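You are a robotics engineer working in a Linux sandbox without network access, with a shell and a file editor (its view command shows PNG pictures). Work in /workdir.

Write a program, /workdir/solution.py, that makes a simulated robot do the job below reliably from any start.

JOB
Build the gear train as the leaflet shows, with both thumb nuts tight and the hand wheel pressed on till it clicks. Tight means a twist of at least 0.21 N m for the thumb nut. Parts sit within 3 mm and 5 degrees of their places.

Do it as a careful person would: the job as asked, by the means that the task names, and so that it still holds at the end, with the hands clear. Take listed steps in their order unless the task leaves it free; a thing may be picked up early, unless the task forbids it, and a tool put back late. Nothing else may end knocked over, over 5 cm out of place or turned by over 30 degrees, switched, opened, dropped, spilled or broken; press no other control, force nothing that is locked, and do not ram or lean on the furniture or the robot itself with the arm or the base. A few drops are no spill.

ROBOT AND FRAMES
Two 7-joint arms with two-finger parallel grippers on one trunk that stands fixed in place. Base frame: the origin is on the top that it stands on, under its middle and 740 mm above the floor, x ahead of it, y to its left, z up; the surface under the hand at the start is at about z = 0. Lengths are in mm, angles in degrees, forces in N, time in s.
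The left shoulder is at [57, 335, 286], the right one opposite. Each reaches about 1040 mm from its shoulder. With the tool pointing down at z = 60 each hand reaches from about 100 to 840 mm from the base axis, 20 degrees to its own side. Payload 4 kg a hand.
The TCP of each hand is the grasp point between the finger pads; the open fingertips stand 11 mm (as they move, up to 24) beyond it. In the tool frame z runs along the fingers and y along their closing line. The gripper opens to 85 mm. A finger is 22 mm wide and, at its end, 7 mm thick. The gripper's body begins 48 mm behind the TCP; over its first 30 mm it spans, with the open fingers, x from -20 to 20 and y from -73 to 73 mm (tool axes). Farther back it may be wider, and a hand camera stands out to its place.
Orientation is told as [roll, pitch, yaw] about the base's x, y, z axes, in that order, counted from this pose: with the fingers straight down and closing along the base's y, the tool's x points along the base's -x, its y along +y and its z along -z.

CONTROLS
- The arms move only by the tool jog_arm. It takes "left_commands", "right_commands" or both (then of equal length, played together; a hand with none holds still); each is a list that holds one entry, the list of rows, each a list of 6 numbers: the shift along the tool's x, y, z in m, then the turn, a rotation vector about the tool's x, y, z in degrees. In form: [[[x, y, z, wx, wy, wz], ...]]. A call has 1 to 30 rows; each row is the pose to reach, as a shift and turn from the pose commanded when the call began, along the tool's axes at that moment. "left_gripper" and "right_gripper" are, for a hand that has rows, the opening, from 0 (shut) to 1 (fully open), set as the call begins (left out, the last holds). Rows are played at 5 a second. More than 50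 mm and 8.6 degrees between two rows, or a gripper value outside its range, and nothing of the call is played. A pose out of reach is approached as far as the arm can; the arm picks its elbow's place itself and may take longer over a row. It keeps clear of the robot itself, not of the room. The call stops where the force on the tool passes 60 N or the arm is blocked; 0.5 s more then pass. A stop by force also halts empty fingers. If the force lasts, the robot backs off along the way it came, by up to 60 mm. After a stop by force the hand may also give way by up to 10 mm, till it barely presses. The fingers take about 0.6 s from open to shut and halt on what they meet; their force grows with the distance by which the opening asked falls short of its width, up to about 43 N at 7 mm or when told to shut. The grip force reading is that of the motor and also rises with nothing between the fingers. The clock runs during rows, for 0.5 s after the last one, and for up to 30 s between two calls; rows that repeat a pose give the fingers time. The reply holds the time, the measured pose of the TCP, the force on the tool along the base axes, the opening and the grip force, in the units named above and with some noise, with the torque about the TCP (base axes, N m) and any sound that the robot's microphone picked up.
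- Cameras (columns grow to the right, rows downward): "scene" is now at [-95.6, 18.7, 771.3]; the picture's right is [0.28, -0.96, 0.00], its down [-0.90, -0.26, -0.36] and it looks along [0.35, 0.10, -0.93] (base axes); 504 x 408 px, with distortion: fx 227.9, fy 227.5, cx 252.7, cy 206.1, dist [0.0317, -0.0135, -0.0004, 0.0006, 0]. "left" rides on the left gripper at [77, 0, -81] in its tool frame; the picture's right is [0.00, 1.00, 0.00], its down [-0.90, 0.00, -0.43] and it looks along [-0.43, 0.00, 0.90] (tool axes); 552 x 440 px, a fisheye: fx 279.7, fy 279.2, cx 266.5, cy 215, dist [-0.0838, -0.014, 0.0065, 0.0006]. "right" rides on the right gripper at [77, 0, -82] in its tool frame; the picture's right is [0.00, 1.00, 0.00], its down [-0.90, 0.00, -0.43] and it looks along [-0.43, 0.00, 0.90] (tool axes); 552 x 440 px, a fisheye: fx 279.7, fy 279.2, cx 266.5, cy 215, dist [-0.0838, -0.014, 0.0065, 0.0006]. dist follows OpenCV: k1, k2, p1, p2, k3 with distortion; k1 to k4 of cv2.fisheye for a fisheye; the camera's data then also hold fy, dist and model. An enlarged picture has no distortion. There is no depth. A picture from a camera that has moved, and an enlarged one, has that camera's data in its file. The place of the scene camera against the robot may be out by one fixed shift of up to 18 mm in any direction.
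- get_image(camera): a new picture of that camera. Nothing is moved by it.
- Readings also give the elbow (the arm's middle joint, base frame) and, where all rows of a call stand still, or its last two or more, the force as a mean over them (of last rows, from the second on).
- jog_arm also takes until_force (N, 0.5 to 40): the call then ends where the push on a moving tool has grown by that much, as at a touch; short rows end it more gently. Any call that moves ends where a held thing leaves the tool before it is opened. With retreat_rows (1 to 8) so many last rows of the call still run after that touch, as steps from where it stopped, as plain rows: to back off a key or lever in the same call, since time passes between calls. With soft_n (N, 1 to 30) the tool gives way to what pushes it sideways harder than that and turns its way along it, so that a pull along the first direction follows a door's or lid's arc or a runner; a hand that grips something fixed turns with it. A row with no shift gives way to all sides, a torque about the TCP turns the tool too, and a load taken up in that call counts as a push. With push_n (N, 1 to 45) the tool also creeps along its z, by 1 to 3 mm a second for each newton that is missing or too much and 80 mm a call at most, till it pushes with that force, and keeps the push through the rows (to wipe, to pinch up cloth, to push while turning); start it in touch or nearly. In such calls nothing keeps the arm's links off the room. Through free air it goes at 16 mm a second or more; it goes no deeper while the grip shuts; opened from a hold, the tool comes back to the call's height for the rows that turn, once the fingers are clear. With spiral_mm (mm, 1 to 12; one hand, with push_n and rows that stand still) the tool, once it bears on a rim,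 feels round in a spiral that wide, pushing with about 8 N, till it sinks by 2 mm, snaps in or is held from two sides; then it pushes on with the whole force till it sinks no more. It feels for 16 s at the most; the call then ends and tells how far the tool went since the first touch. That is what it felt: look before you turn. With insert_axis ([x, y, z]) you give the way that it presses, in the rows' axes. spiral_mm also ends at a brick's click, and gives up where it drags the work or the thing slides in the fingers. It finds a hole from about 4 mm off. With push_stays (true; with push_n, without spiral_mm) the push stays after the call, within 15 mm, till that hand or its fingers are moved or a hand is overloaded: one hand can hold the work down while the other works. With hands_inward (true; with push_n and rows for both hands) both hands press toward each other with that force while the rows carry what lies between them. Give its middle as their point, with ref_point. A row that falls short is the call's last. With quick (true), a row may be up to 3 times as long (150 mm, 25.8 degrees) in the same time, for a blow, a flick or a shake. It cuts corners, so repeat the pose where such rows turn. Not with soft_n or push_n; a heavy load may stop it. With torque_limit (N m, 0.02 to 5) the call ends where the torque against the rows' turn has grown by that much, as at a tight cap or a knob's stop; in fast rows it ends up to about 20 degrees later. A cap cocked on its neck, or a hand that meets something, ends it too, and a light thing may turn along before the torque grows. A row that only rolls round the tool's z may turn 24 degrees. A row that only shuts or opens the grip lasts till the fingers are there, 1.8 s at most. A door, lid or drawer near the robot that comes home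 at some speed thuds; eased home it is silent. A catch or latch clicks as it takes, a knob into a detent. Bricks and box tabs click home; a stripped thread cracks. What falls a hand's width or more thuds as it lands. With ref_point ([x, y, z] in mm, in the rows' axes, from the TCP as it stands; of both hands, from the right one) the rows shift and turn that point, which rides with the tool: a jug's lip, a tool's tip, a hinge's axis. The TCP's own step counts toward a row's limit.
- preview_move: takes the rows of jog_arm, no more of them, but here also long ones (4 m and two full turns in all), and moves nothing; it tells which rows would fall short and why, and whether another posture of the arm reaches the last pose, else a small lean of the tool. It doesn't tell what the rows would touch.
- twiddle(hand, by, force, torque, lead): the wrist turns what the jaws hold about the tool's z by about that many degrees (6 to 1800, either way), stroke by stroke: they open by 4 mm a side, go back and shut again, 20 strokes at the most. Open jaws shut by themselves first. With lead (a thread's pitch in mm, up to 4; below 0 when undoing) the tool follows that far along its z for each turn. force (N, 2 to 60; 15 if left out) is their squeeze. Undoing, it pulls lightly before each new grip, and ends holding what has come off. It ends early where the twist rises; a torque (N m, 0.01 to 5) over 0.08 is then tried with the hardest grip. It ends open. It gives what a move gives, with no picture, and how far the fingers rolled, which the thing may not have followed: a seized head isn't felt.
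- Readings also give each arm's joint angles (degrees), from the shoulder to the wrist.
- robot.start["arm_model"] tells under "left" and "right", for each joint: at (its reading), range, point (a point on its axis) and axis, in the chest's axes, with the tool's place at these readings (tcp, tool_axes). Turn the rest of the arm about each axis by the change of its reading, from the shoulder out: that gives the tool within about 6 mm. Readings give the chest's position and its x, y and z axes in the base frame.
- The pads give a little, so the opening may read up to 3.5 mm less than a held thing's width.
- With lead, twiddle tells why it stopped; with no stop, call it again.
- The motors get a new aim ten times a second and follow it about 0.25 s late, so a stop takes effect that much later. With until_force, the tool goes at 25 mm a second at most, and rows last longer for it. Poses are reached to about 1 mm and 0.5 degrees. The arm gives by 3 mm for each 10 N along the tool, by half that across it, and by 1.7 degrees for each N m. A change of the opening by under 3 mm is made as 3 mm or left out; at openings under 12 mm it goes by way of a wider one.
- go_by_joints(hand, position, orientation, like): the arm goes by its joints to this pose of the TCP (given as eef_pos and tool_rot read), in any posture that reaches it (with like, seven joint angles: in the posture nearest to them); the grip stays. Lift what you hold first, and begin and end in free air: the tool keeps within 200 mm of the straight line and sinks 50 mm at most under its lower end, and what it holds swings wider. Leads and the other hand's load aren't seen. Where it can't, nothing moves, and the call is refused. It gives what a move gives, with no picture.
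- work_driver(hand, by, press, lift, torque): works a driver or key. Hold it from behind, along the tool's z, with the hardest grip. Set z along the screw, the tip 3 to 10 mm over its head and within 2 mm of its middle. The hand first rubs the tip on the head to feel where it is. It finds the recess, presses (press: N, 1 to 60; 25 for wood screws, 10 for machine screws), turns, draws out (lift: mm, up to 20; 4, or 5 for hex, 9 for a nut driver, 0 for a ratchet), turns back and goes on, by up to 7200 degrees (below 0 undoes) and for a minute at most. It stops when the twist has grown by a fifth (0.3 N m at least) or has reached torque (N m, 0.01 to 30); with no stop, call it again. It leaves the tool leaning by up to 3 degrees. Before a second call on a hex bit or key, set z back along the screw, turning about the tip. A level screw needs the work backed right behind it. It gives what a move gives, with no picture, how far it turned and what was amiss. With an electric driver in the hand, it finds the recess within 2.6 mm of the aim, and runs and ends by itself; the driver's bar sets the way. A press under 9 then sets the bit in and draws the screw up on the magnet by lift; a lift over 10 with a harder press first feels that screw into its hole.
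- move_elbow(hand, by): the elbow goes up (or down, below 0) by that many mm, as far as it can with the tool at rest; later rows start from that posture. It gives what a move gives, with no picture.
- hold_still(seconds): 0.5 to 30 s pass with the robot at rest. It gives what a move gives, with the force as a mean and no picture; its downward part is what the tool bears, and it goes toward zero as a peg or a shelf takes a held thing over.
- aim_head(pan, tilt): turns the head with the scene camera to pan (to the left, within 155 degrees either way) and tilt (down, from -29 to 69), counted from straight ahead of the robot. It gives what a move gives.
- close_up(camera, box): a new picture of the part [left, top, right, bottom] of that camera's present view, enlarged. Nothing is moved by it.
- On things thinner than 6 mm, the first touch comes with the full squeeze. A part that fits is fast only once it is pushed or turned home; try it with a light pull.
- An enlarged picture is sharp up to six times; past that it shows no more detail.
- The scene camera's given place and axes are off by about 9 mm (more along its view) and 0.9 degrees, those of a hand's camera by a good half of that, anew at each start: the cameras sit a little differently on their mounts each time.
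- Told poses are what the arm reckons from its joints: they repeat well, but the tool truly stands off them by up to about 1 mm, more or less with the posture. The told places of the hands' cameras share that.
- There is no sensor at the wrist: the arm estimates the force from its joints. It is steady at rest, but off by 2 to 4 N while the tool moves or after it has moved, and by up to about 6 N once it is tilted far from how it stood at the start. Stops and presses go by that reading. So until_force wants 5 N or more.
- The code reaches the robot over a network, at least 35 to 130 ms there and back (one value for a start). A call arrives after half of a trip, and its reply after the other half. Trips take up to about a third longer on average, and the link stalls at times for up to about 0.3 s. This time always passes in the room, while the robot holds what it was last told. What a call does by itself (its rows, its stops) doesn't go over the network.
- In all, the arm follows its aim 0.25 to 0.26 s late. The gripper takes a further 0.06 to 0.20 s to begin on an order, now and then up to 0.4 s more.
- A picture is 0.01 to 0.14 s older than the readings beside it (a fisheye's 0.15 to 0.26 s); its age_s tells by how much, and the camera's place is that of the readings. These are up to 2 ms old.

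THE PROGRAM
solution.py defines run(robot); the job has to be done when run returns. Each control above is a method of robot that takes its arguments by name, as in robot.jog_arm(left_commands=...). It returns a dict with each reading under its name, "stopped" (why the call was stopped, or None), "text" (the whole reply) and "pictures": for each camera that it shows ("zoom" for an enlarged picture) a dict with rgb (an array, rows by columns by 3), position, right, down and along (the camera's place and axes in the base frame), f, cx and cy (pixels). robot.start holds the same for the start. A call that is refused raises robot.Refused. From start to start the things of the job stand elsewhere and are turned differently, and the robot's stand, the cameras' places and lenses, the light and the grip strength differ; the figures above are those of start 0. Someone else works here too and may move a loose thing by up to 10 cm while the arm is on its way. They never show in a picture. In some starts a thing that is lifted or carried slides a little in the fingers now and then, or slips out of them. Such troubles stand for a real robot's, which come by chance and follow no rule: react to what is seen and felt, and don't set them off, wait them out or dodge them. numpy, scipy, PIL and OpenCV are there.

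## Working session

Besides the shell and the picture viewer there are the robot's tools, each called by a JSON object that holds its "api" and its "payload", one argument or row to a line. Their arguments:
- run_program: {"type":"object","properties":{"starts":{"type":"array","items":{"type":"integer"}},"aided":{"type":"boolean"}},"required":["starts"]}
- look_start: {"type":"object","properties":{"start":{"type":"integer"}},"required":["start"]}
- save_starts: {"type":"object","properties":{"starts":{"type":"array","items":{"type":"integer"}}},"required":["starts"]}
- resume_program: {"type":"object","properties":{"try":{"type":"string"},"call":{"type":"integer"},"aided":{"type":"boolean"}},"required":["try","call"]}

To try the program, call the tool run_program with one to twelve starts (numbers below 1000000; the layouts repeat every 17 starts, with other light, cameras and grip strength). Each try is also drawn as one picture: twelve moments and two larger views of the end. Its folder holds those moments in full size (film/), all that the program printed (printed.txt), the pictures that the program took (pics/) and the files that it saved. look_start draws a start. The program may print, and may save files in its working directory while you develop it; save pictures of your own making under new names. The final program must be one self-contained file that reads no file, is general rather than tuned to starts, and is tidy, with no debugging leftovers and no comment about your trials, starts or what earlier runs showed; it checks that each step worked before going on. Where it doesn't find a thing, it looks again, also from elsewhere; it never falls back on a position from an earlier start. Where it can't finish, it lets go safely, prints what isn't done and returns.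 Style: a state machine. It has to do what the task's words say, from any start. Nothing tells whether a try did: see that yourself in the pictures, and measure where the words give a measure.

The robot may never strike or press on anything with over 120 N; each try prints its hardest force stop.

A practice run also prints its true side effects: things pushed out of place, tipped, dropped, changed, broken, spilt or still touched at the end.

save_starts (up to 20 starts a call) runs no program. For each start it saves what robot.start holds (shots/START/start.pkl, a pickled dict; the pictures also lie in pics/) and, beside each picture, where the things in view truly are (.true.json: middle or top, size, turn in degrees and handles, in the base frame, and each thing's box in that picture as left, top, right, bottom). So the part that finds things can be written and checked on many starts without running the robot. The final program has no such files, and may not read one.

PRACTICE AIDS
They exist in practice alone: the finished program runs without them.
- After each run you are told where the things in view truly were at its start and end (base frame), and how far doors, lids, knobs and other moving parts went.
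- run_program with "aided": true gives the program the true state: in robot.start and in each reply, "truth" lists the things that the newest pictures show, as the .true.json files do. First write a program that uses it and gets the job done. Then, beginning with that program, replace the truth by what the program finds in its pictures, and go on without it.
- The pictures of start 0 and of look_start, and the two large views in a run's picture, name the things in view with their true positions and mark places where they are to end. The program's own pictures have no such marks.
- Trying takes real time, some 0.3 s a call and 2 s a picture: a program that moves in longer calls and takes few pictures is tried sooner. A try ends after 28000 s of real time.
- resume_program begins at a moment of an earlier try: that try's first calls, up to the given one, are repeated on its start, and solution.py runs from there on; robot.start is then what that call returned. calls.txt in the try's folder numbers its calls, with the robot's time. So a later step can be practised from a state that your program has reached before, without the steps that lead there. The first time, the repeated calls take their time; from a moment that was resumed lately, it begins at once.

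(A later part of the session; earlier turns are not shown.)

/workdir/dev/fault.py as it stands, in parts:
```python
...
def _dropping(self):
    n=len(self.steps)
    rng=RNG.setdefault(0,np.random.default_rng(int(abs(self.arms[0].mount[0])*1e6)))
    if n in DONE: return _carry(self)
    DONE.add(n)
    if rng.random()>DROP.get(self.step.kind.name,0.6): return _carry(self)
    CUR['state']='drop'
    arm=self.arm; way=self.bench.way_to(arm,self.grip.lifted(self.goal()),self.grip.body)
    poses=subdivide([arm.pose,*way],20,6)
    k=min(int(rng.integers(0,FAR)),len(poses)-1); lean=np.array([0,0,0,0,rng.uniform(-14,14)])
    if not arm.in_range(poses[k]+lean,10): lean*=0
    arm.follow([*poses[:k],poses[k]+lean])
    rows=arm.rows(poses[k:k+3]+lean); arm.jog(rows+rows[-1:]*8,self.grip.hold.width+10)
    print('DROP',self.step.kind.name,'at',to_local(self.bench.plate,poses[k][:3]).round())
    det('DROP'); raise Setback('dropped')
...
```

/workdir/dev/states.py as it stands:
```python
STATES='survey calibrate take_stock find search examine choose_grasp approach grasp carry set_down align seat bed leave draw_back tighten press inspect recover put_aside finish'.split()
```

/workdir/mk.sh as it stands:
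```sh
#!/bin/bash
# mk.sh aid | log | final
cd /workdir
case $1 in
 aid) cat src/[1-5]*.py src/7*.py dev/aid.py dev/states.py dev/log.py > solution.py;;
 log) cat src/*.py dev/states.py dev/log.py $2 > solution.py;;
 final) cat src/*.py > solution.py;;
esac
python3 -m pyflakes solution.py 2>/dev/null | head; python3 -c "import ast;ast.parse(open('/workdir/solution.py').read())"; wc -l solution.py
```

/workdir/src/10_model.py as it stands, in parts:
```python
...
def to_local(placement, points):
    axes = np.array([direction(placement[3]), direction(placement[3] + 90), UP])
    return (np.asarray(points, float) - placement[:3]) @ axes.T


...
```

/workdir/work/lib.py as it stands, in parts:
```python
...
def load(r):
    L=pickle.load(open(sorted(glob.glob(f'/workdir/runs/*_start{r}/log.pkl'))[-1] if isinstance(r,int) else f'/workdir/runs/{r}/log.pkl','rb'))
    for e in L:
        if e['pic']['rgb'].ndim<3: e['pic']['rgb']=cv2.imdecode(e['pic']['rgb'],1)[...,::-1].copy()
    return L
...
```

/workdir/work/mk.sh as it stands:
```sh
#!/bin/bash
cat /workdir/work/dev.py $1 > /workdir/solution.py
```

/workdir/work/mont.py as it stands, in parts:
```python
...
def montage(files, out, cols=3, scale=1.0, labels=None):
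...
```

{"api": "run_program", "payload": {
  "starts": [217,218,219,220,221,222,225,226],
  "aided": true
}}

```text
start 217: the program ran to its end; ended at 1240 s after 817 calls; force stops 0; side effects: none; picture: runs/035_start217/film.png
truly, at the start (base frame, mm): red gear middle [413.0, 397.0, 20.0], turned -112.0 degrees; yellow gear middle [524.0, 175.0, 20.0], turned -134.0 degrees; green gear middle [425.0, 261.0, 15.0], turned 136.0 degrees; short spacer middle [497.0, 238.0, 5.0], turned -7.0 degrees; blue pinion middle [107.0, -203.0, 32.0], turned -163.0 degrees; long pillar middle [267.0, -60.0, 21.0], turned 31.0 degrees; long pillar middle [144.0, -152.0, 21.0], turned -119.0 degrees; bearing bridge middle [361.0, 64.0, 19.0], turned -135.0 degrees; thumb nut middle [226.0, -97.0, 8.0], turned -119.0 degrees; thumb nut middle [123.0, 34.0, 8.0], turned -50.0 degrees; hand wheel middle [195.0, 163.0, 11.0], turned -32.0 degrees; leaflet middle [417.0, -105.0, 133.0], turned -137.0 degrees; cordless heat gun power switch middle [694.0, -314.0, 195.0], turned to -12.0 degrees (shut -12.0, open 12.0)
truly, at the end (base frame, mm): red gear middle [339.0, 162.0, 32.0], turned -82.0 degrees; yellow gear middle [313.0, 137.0, 32.0], turned -58.0 degrees; green gear middle [288.0, 111.0, 37.0], turned -146.0 degrees; short spacer middle [288.0, 111.0, 17.0], turned 55.0 degrees; blue pinion middle [262.0, 85.0, 44.0], turned 123.0 degrees; long pillar middle [231.0, 55.0, 31.0], turned -170.0 degrees; long pillar middle [370.0, 194.0, 31.0], turned 4.0 degrees; bearing bridge middle [300.0, 125.0, 56.0], turned -135.0 degrees; thumb nut middle [226.0, -97.0, 8.0], turned -119.0 degrees; thumb nut middle [123.0, 34.0, 8.0], turned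 -50.0 degrees; hand wheel middle [195.0, 163.0, 11.0], turned -32.0 degrees; filament spool middle [283.0, -735.0, 33.0], turned 45.0 degrees
truly, parts that move: cordless heat gun power switch turns from -12 (shut) to 12 (open) degrees: -12 at the start, -12 to -12 on the way, -12 at the end
SLIDE red gear align [ 2.5  0.1 -0.3] 0
SLIDE yellow gear carry [ 1.8 -0.5 -1.2] 1
SLIDE short spacer carry [ 3.   0.1 -1. ] 0
SLIDE green gear carry [ 2.7  0.2 -0.4] 1
SLIDE blue pinion carry [-0.7  2.8 -1. ] 0
SLIDE long pillar carry [ 43.6  30.5 106.7] 91
long pillar: the left arm was stopped in row 10 (left hand): the held thing left the tool
E E Mt E R DROP 4 of 6
bearing bridge: dropped
S E Rt bearing bridge: the fingers closed to 0.0 mm
S E Rt S E Rt bearing bridge: the fingers closed to 0.0 mm
S E Rt bearing bridge: the fingers closed to 10.5 mm
S E Rt S E Rt bearing bridge: the fingers closed to 8.9 mm
S E Rt SLIDE bearing bridge carry [3.2 0.8 8.2] 11
SLIDE bearing bridge set_down [ -7.9  -0.3 -16.4] 0
E calls 679 cpu 43

start 218: the program ran to its end; ended at 1204 s after 757 calls; force stops 0; side effects: none; picture: runs/035_start218/film.png
truly, at the start (base frame, mm): red gear middle [148.0, 284.0, 20.0], turned 40.0 degrees; yellow gear middle [565.0, 216.0, 20.0], turned 8.0 degrees; green gear middle [451.0, 285.0, 15.0], turned -26.0 degrees; short spacer middle [467.0, 170.0, 5.0], turned -113.0 degrees; blue pinion middle [77.0, 104.0, 32.0], turned -127.0 degrees; long pillar middle [205.0, 167.0, 21.0], turned -168.0 degrees; long pillar middle [105.0, -154.0, 21.0], turned -116.0 degrees; bearing bridge middle [361.0, 64.0, 19.0], turned -135.0 degrees; thumb nut middle [126.0, 176.0, 8.0], turned -88.0 degrees; thumb nut middle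 [268.0, 229.0, 8.0], turned 89.0 degrees; hand wheel middle [269.0, -77.0, 11.0], turned 170.0 degrees; leaflet middle [494.0, -91.0, 133.0], turned -134.0 degrees
truly, at the end (base frame, mm): red gear middle [339.0, 162.0, 32.0], turned -1.0 degrees; yellow gear middle [314.0, 136.0, 32.0], turned 65.0 degrees; green gear middle [288.0, 111.0, 37.0], turned 42.0 degrees; short spacer middle [288.0, 111.0, 17.0], turned -89.0 degrees; blue pinion middle [262.0, 85.0, 44.0], turned 180.0 degrees; long pillar middle [370.0, 193.0, 31.0], turned 159.0 degrees; long pillar middle [232.0, 54.0, 31.0], turned -165.0 degrees; bearing bridge middle [346.0, 85.0, 17.0], turned -131.0 degrees; thumb nut middle [126.0, 176.0, 8.0], turned -88.0 degrees; thumb nut middle [268.0, 229.0, 8.0], turned 89.0 degrees; hand wheel middle [269.0, -77.0, 11.0], turned 170.0 degrees; filament spool middle [283.0, -735.0, 33.0], turned 45.0 degrees
truly, parts that move: cordless heat gun power switch turns from -12 (shut) to 12 (open) degrees: -12 at the start, -12 to -12 on the way, -12 at the end
DROP 4 of 6
bearing bridge: dropped
S E Rt S E Rt bearing bridge: the fingers closed to 9.2 mm
S E Rt bearing bridge: the fingers closed to 0.0 mm
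bearing bridge: it is nowhere to be seen
S Not done: bearing bridge, thumb nut, thumb nut, hand wheel
calls 618 cpu 57

start 219: the program ran to its end; ended at 574 s after 383 calls; force stops 0; side effects: none; picture: runs/035_start219/film.png
truly, at the start (base frame, mm): red gear middle [486.0, 225.0, 20.0], turned -88.0 degrees; yellow gear middle [237.0, 183.0, 20.0], turned 30.0 degrees; green gear middle [599.0, 300.0, 15.0], turned -91.0 degrees; short spacer middle [296.0, 254.0, 5.0], turned -107.0 degrees; blue pinion middle [66.0, -150.0, 32.0], turned -94.0 degrees; long pillar middle [270.0, -132.0, 21.0], turned -97.0 degrees; long pillar middle [181.0, 141.0, 21.0], turned -37.0 degrees; bearing bridge middle [361.0, 64.0, 19.0], turned -135.0 degrees; thumb nut middle [250.0, -74.0, 8.0], turned 78.0 degrees; thumb nut middle [113.0, 32.0, 8.0], turned 52.0 degrees; hand wheel middle [372.0, -14.0, 11.0], turned -2.0 degrees; leaflet middle [501.0, -77.0, 133.0], turned -135.0 degrees; cordless heat gun power switch middle [694.0, -314.0, 195.0], turned to -12.0 degrees (shut -12.0, open 12.0)
truly, at the end (base frame, mm): red gear middle [339.0, 162.0, 32.0], turned -24.0 degrees; yellow gear middle [313.0, 136.0, 32.0], turned 0.0 degrees; green gear middle [288.0, 111.0, 37.0], turned -41.0 degrees; short spacer middle [288.0, 111.0, 17.0], turned -137.0 degrees; blue pinion middle [262.0, 86.0, 44.0], turned -127.0 degrees; long pillar middle [232.0, 55.0, 31.0], turned -173.0 degrees; long pillar middle [370.0, 193.0, 31.0], turned -67.0 degrees; bearing bridge middle [300.0, 123.0, 56.0], turned -135.0 degrees; thumb nut middle [250.0, -74.0, 8.0], turned 78.0 degrees; thumb nut middle [113.0, 32.0, 8.0], turned 52.0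 degrees; hand wheel middle [372.0, -14.0, 11.0], turned -2.0 degrees; filament spool middle [283.0, -735.0, 33.0], turned 45.0 degrees
truly, parts that move: cordless heat gun power switch turns from -12 (shut) to 12 (open) degrees: -12 at the start, -12 to -12 on the way, -12 at the end
DROP 1 of 6
bearing bridge: dropped
E Rt E calls 321 cpu 17

start 220: the program ran to its end; ended at 712 s after 457 calls; force stops 0; side effects: none; picture: runs/035_start220/film.png
truly, at the start (base frame, mm): red gear middle [636.0, 251.0, 20.0], turned -102.0 degrees; yellow gear middle [438.0, 333.0, 20.0], turned -88.0 degrees; green gear middle [499.0, 444.0, 15.0], turned 156.0 degrees; short spacer middle [290.0, 376.0, 5.0], turned 7.0 degrees; blue pinion middle [84.0, 133.0, 32.0], turned -97.0 degrees; long pillar middle [481.0, 156.0, 21.0], turned -33.0 degrees; long pillar middle [187.0, -160.0, 21.0], turned 135.0 degrees; bearing bridge middle [361.0, 134.0, 19.0], turned -135.0 degrees; thumb nut middle [177.0, 253.0, 8.0], turned 148.0 degrees; thumb nut middle [235.0, -35.0, 8.0], turned 49.0 degrees; hand wheel middle [56.0, -108.0, 11.0], turned 80.0 degrees; leaflet middle [485.0, -27.0, 133.0], turned -136.0 degrees; cordless heat gun power switch middle [694.0, -243.0, 195.0], turned to -12.0 degrees (shut -12.0, open 12.0)
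truly, at the end (base frame, mm): red gear middle [339.0, 233.0, 32.0], turned -56.0 degrees; yellow gear middle [313.0, 207.0, 32.0], turned -43.0 degrees; green gear middle [288.0, 182.0, 37.0], turned -175.0 degrees; short spacer middle [288.0, 182.0, 17.0], turned 57.0 degrees; blue pinion middle [262.0, 156.0, 44.0], turned -146.0 degrees; long pillar middle [370.0, 264.0, 31.0], turned -108.0 degrees; long pillar middle [231.0, 125.0, 31.0], turned 72.0 degrees; bearing bridge middle [300.0, 194.0, 56.0], turned -135.0 degrees; thumb nut middle [177.0, 253.0, 8.0], turned 148.0 degrees; thumb nut middle [235.0, -35.0, 8.0], turned 49.0 degrees; hand wheel middle [56.0, -108.0, 11.0], turned 80.0 degrees; filament spool middle [283.0, -665.0, 33.0], turned 45.0 degrees
truly, parts that move: cordless heat gun power switch turns from -12 (shut) to 12 (open) degrees: -12 at the start, -12 to -12 on the way, -12 at the end; rotary tool power switch turns from -12 (shut) to 12 (open) degrees: -12 at the start, -12 to -12 on the way, -12 at the end
SLIDE yellow gear carry [ 0.5 -1.8  0.8] 1
short spacer: the fingers closed to 0.0 mm
E SLIDE short spacer align [ 0.6 -2.   0.4] 0
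SLIDE green gear seat [ 0.4 -2.  -0.1] 0
DROP 3 of 6
bearing bridge: dropped
E Rt E calls 382 cpu 20

start 221: the program ran to its end; ended at 869 s after 563 calls; force stops 0; side effects: none; picture: runs/035_start221/film.png
truly, at the start (base frame, mm): red gear middle [150.0, 290.0, 20.0], turned -40.0 degrees; yellow gear middle [336.0, 273.0, 20.0], turned 40.0 degrees; green gear middle [461.0, 193.0, 15.0], turned 94.0 degrees; short spacer middle [235.0, 225.0, 5.0], turned -158.0 degrees; blue pinion middle [39.0, 121.0, 32.0], turned 21.0 degrees; long pillar middle [133.0, 128.0, 21.0], turned 23.0 degrees; long pillar middle [148.0, -214.0, 21.0], turned 141.0 degrees; bearing bridge middle [290.0, 64.0, 19.0], turned -135.0 degrees; thumb nut middle [170.0, -124.0, 8.0], turned -27.0 degrees; thumb nut middle [14.0, -239.0, 8.0], turned -17.0 degrees; hand wheel middle [216.0, -77.0, 11.0], turned -32.0 degrees; leaflet middle [492.0, -13.0, 133.0], turned -136.0 degrees; cordless heat gun power switch middle [623.0, -314.0, 195.0], turned to -12.0 degrees (shut -12.0, open 12.0); cordless heat gun middle [605.0, -355.0, 99.0], turned -115.0 degrees; pliers middle [741.0, -104.0, 18.0], turned 45.0 degrees
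truly, at the end (base frame, mm): red gear middle [268.0, 162.0, 32.0], turned -105.0 degrees; yellow gear middle [243.0, 137.0, 32.0], turned 21.0 degrees; green gear middle [217.0, 111.0, 37.0], turned 95.0 degrees; short spacer middle [217.0, 111.0, 17.0], turned 113.0 degrees; blue pinion middle [192.0, 86.0, 44.0], turned -39.0 degrees; long pillar middle [300.0, 193.0, 31.0], turned -67.0 degrees; long pillar middle [160.0, 55.0, 31.0], turned 81.0 degrees; bearing bridge middle [270.0, 82.0, 11.0], turned -135.0 degrees; thumb nut middle [170.0, -124.0, 8.0], turned -27.0 degrees; thumb nut middle [14.0, -239.0, 8.0], turned -17.0 degrees; hand wheel middle [216.0, -77.0, 11.0], turned -32.0 degrees; filament spool middle [212.0, -735.0, 33.0], turned 45.0 degrees; build plate middle [404.0, -588.0, 20.0], turned 45.0 degrees
truly, parts that move: cordless heat gun power switch turns from -12 (shut) to 12 (open) degrees: -12 at the start, -12 to -12 on the way, -12 at the end
DROP 2 of 6
bearing bridge: dropped
bearing bridge: it is nowhere to be seen
S Not done: bearing bridge, thumb nut, thumb nut, hand wheel
calls 458 cpu 34

start 222: the program ran to its end; ended at 939 s after 577 calls; force stops 0; side effects: none; picture: runs/035_start222/film.png
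truly, at the start (base frame, mm): red gear middle [496.0, 290.0, 20.0], turned -148.0 degrees; yellow gear middle [187.0, 225.0, 20.0], turned 69.0 degrees; green gear middle [424.0, 358.0, 15.0], turned 123.0 degrees; short spacer middle [582.0, 302.0, 5.0], turned 52.0 degrees; blue pinion middle [376.0, -7.0, 32.0], turned -30.0 degrees; long pillar middle [167.0, -178.0, 21.0], turned 56.0 degrees; long pillar middle [135.0, 141.0, 21.0], turned -15.0 degrees; bearing bridge middle [361.0, 64.0, 19.0], turned -135.0 degrees; thumb nut middle [217.0, -140.0, 8.0], turned 106.0 degrees; thumb nut middle [42.0, 65.0, 8.0], turned -146.0 degrees; hand wheel middle [262.0, -93.0, 11.0], turned -70.0 degrees; leaflet middle [504.0, -63.0, 133.0], turned -135.0 degrees
truly, at the end (base frame, mm): red gear middle [339.0, 162.0, 32.0], turned -106.0 degrees; yellow gear middle [313.0, 137.0, 32.0], turned 56.0 degrees; green gear middle [288.0, 111.0, 37.0], turned 168.0 degrees; short spacer middle [288.0, 111.0, 17.0], turned 98.0 degrees; blue pinion middle [262.0, 86.0, 44.0], turned -78.0 degrees; long pillar middle [232.0, 54.0, 31.0], turned -4.0 degrees; long pillar middle [370.0, 193.0, 31.0], turned -45.0 degrees; bearing bridge middle [333.0, 87.0, 12.0], turned -129.0 degrees; thumb nut middle [217.0, -140.0, 8.0], turned 106.0 degrees; thumb nut middle [42.0, 65.0, 8.0], turned -146.0 degrees; hand wheel middle [262.0, -93.0, 11.0], turned -70.0 degrees; filament spool middle [283.0, -735.0, 33.0], turned 45.0 degrees
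truly, parts that move: cordless heat gun power switch turns from -12 (shut) to 12 (open) degrees: -12 at the start, -12 to -12 on the way, -12 at the end
DROP 1 of 6
bearing bridge: dropped
bearing bridge: it is nowhere to be seen
S Not done: bearing bridge, thumb nut, thumb nut, hand wheel
calls 472 cpu 36

start 225: the program ran to its end; ended at 582 s after 355 calls; force stops 0; side effects: none; picture: runs/035_start225/film.png
truly, at the start (base frame, mm): red gear middle [162.0, -274.0, 20.0], turned -42.0 degrees; yellow gear middle [89.0, 84.0, 20.0], turned -88.0 degrees; green gear middle [197.0, -17.0, 15.0], turned 115.0 degrees; short spacer middle [26.0, -138.0, 5.0], turned 18.0 degrees; blue pinion middle [181.0, -183.0, 32.0], turned -146.0 degrees; long pillar middle [518.0, -190.0, 21.0], turned -30.0 degrees; long pillar middle [342.0, -377.0, 21.0], turned 58.0 degrees; bearing bridge middle [361.0, -134.0, 19.0], turned -45.0 degrees; thumb nut middle [451.0, -156.0, 8.0], turned -128.0 degrees; thumb nut middle [411.0, -451.0, 8.0], turned 109.0 degrees; hand wheel middle [579.0, -322.0, 11.0], turned 165.0 degrees; leaflet middle [501.0, 6.0, 133.0], turned -45.0 degrees; cordless heat gun power switch middle [738.0, 199.0, 195.0], turned to -12.0 degrees (shut -12.0, open 12.0)
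truly, at the end (base frame, mm): red gear middle [262.0, -156.0, 32.0], turned -70.0 degrees; yellow gear middle [287.0, -182.0, 32.0], turned 148.0 degrees; green gear middle [313.0, -207.0, 37.0], turned 145.0 degrees; short spacer middle [313.0, -207.0, 17.0], turned 65.0 degrees; blue pinion middle [339.0, -232.0, 44.0], turned -118.0 degrees; long pillar middle [370.0, -264.0, 31.0], turned 45.0 degrees; long pillar middle [231.0, -125.0, 31.0], turned -154.0 degrees; bearing bridge middle [300.0, -195.0, 56.0], turned -45.0 degrees; thumb nut middle [451.0, -156.0, 8.0], turned -128.0 degrees; thumb nut middle [411.0, -451.0, 8.0], turned 109.0 degrees; hand wheel middle [579.0, -322.0, 11.0], turned 165.0 degrees
truly, parts that move: cordless heat gun power switch turns from -12 (shut) to 12 (open) degrees: -12 at the start, -12 to -12 on the way, -12 at the end
DROP 0 of 6
bearing bridge: dropped
E calls 296 cpu 17

start 226: the program ran to its end; ended at 944 s after 639 calls; force stops 0; side effects: none; picture: runs/035_start226/film.png
truly, at the start (base frame, mm): red gear middle [225.0, 259.0, 20.0], turned 138.0 degrees; yellow gear middle [111.0, 8.0, 20.0], turned -75.0 degrees; green gear middle [180.0, 93.0, 15.0], turned 11.0 degrees; short spacer middle [188.0, -6.0, 5.0], turned 22.0 degrees; blue pinion middle [494.0, -470.0, 32.0], turned 149.0 degrees; long pillar middle [461.0, -84.0, 21.0], turned 92.0 degrees; long pillar middle [526.0, -210.0, 21.0], turned -161.0 degrees; bearing bridge middle [361.0, -64.0, 19.0], turned -45.0 degrees; thumb nut middle [497.0, -135.0, 8.0], turned 6.0 degrees; thumb nut middle [289.0, -270.0, 8.0], turned -140.0 degrees; hand wheel middle [246.0, -221.0, 11.0], turned 92.0 degrees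; leaflet middle [540.0, 28.0, 133.0], turned -44.0 degrees; cordless heat gun power switch middle [738.0, 270.0, 195.0], turned to -12.0 degrees (shut -12.0, open 12.0); cordless heat gun middle [779.0, 251.0, 99.0], turned -25.0 degrees; pliers middle [528.0, 388.0, 18.0], turned 135.0 degrees
truly, at the end (base frame, mm): red gear middle [262.0, -86.0, 32.0], turned -154.0 degrees; yellow gear middle [288.0, -111.0, 32.0], turned -146.0 degrees; green gear middle [313.0, -136.0, 37.0], turned -99.0 degrees; short spacer middle [313.0, -136.0, 17.0], turned 33.0 degrees; blue pinion middle [339.0, -162.0, 44.0], turned 114.0 degrees; long pillar middle [231.0, -54.0, 31.0], turned 162.0 degrees; long pillar middle [370.0, -193.0, 31.0], turned 140.0 degrees; bearing bridge middle [327.0, -86.0, 13.0], turned -38.0 degrees; thumb nut middle [497.0, -135.0, 8.0], turned 6.0 degrees; thumb nut middle [289.0, -270.0, 8.0], turned -140.0 degrees; hand wheel middle [246.0, -221.0, 11.0], turned 92.0 degrees
truly, parts that move: cordless heat gun power switch turns from -12 (shut) to 12 (open) degrees: -12 at the start, -12 to -12 on the way, -12 at the end
SLIDE green gear seat [ 0.  -2.1  0.5] 0
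DROP 4 of 6
bearing bridge: dropped
S E bearing bridge: no arm can take the bearing bridge
S E bearing bridge: no arm can take the bearing bridge
S E bearing bridge: no arm can take the bearing bridge
S E bearing bridge: no arm can take the bearing bridge
S E Rt bearing bridge: the fingers closed to 8.8 mm
E Rt bearing bridge: the fingers closed to 0.0 mm
E Rt bearing bridge: no arm can take the bearing bridge
Rt bearing bridge: the fingers closed to 0.0 mm
E Not done: bearing bridge, thumb nut, thumb nut, hand wheel
calls 537 cpu 42
```

```bash
cd /workdir; ./mk.sh final; cd work; cat > t_b.py <<'E'
from fake import *
ims=[];labs=[]
for r in (217,218,219,220,221,222,226):
    L=load(f'035_start{r}')
    idx=[i for i,e in enumerate(L) if e['step']==7 and e['state'] in('search','examine') and e['cam']!='scene']
    T=[(i,t) for i in idx for t in L[i]['truth'] or [] if t['name']=='bearing bridge']
    i,t=T[0]; print(r,i,{k:v for k,v in t.items() if k not in('name','box')},to_local(L[i]['snap']['plate'],t['centre']))
    for i in ([x for x,_ in T if L[x]['state']=='examine'] or [x for x,_ in T])[:2 if r not in(219,220) else 1]:
        ims.append(cv2.resize(L[i]['pic']['rgb'][...,::-1],(330,330))); labs.append(f'{r} {i}')
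montage(ims,'m.png',4,1,labs)
E
python3 t_b.py
```

```text
2007 solution.py
217 77 {'centre': [339.0, 86.0, 9.0], 'size': [224.0, 26.0, 6.0], 'yaw': -135.0, 'tilt': 29, 'foot_top_z': [0.0, 18.0]} [-0.83 52.81  9.  ]
218 58 {'centre': [341.0, 88.0, 9.0], 'size': [224.0, 26.0, 6.0], 'yaw': -135.0, 'tilt': 29, 'foot_top_z': [0.0, 18.0]} [-2.63 54.09  9.  ]
219 50 {'centre': [344.0, 91.0, 18.0], 'size': [224.0, 26.0, 6.0], 'yaw': -151.0, 'tilt': 2, 'foot_top_z': [10.0, 25.0]} [-7.34 54.58 18.  ]
220 63 {'centre': [336.0, 166.0, 13.0], 'size': [224.0, 26.0, 6.0], 'yaw': -129.0, 'tilt': 0, 'foot_top_z': [10.0, 16.0]} [-4.6  44.52 13.  ]
221 58 {'centre': [270.0, 82.0, 11.0], 'size': [224.0, 26.0, 6.0], 'yaw': -135.0, 'tilt': 136, 'foot_top_z': [0.0, 22.0]} [ 1.05 58.79 11.  ]
222 56 {'centre': [333.0, 87.0, 12.0], 'size': [224.0, 26.0, 6.0], 'yaw': -129.0, 'tilt': 165, 'foot_top_z': [3.0, 22.0]} [ 2.67 49.67 12.  ]
226 56 {'centre': [339.0, -86.0, 9.0], 'size': [224.0, 26.0, 6.0], 'yaw': -45.0, 'tilt': 29, 'foot_top_z': [0.0, 18.0]} [ 1.   54.87  9.  ]
```

View /workdir/work/m.png

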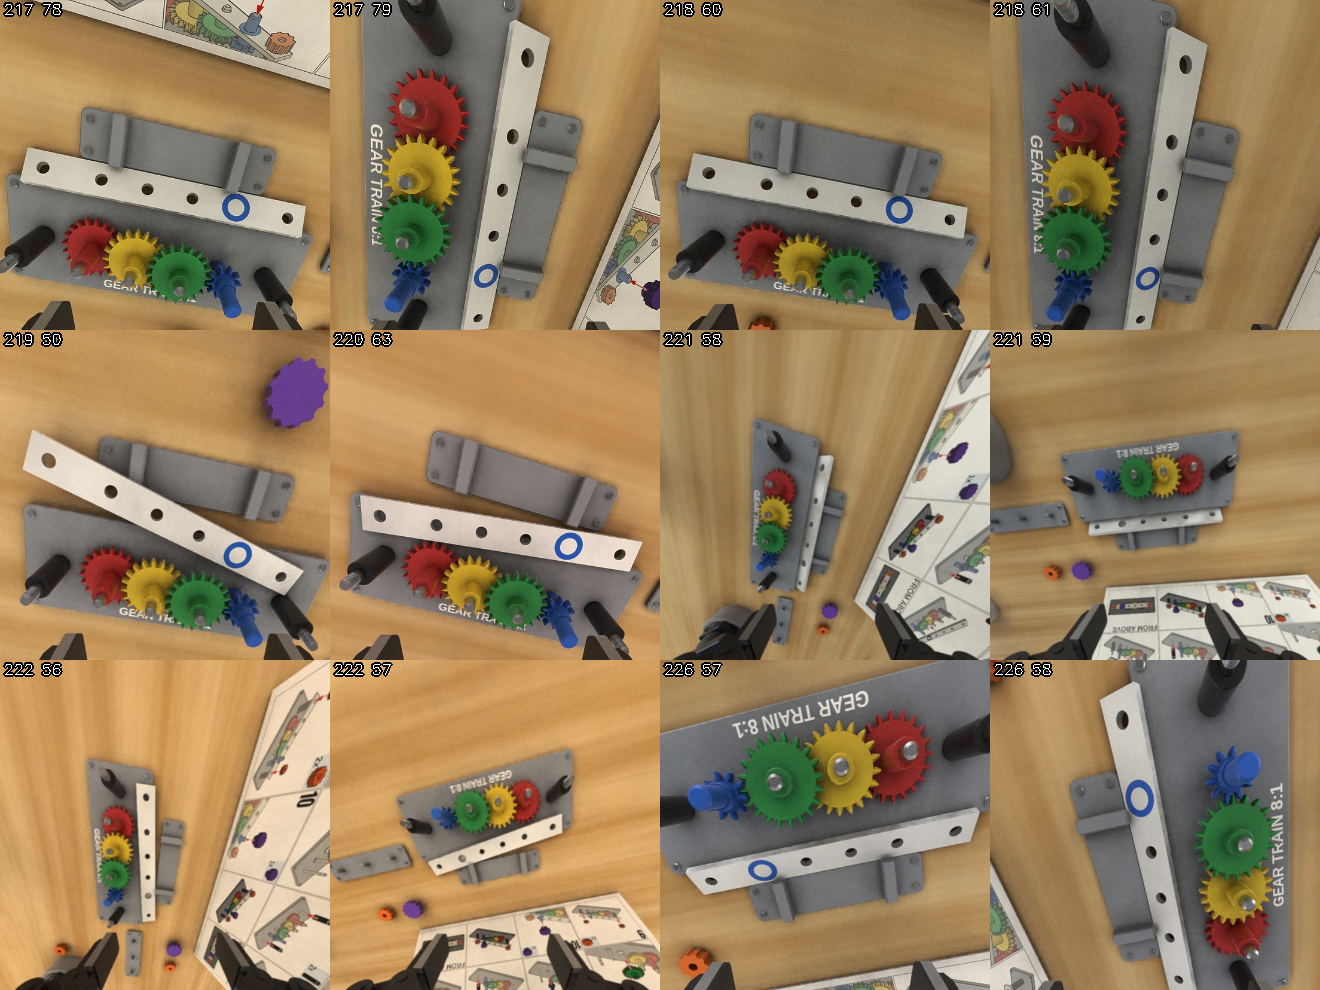

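```bash
cd /workdir; cat > dev/fault5.py <<'E'

DROP={'red gear':.45,'yellow gear':.45,'green gear':.45,'short spacer':.6,'blue pinion':.7,'long pillar':.5,'bearing bridge':0,'thumb nut':.4,'hand wheel':.5}
E
sed -i 's/k=min(int(rng.integers(0,FAR)),len(poses)-1)/k=int(rng.integers(0,len(poses)))/' dev/fault.py; python3 - <<'E'
s=open('/workdir/dev/fault.py').read()
print(s.count('rng.integers(0,len(poses))'))
E
./mk.sh log "dev/fault.py dev/fault5.py"
```

```text
1
2119 solution.py
```

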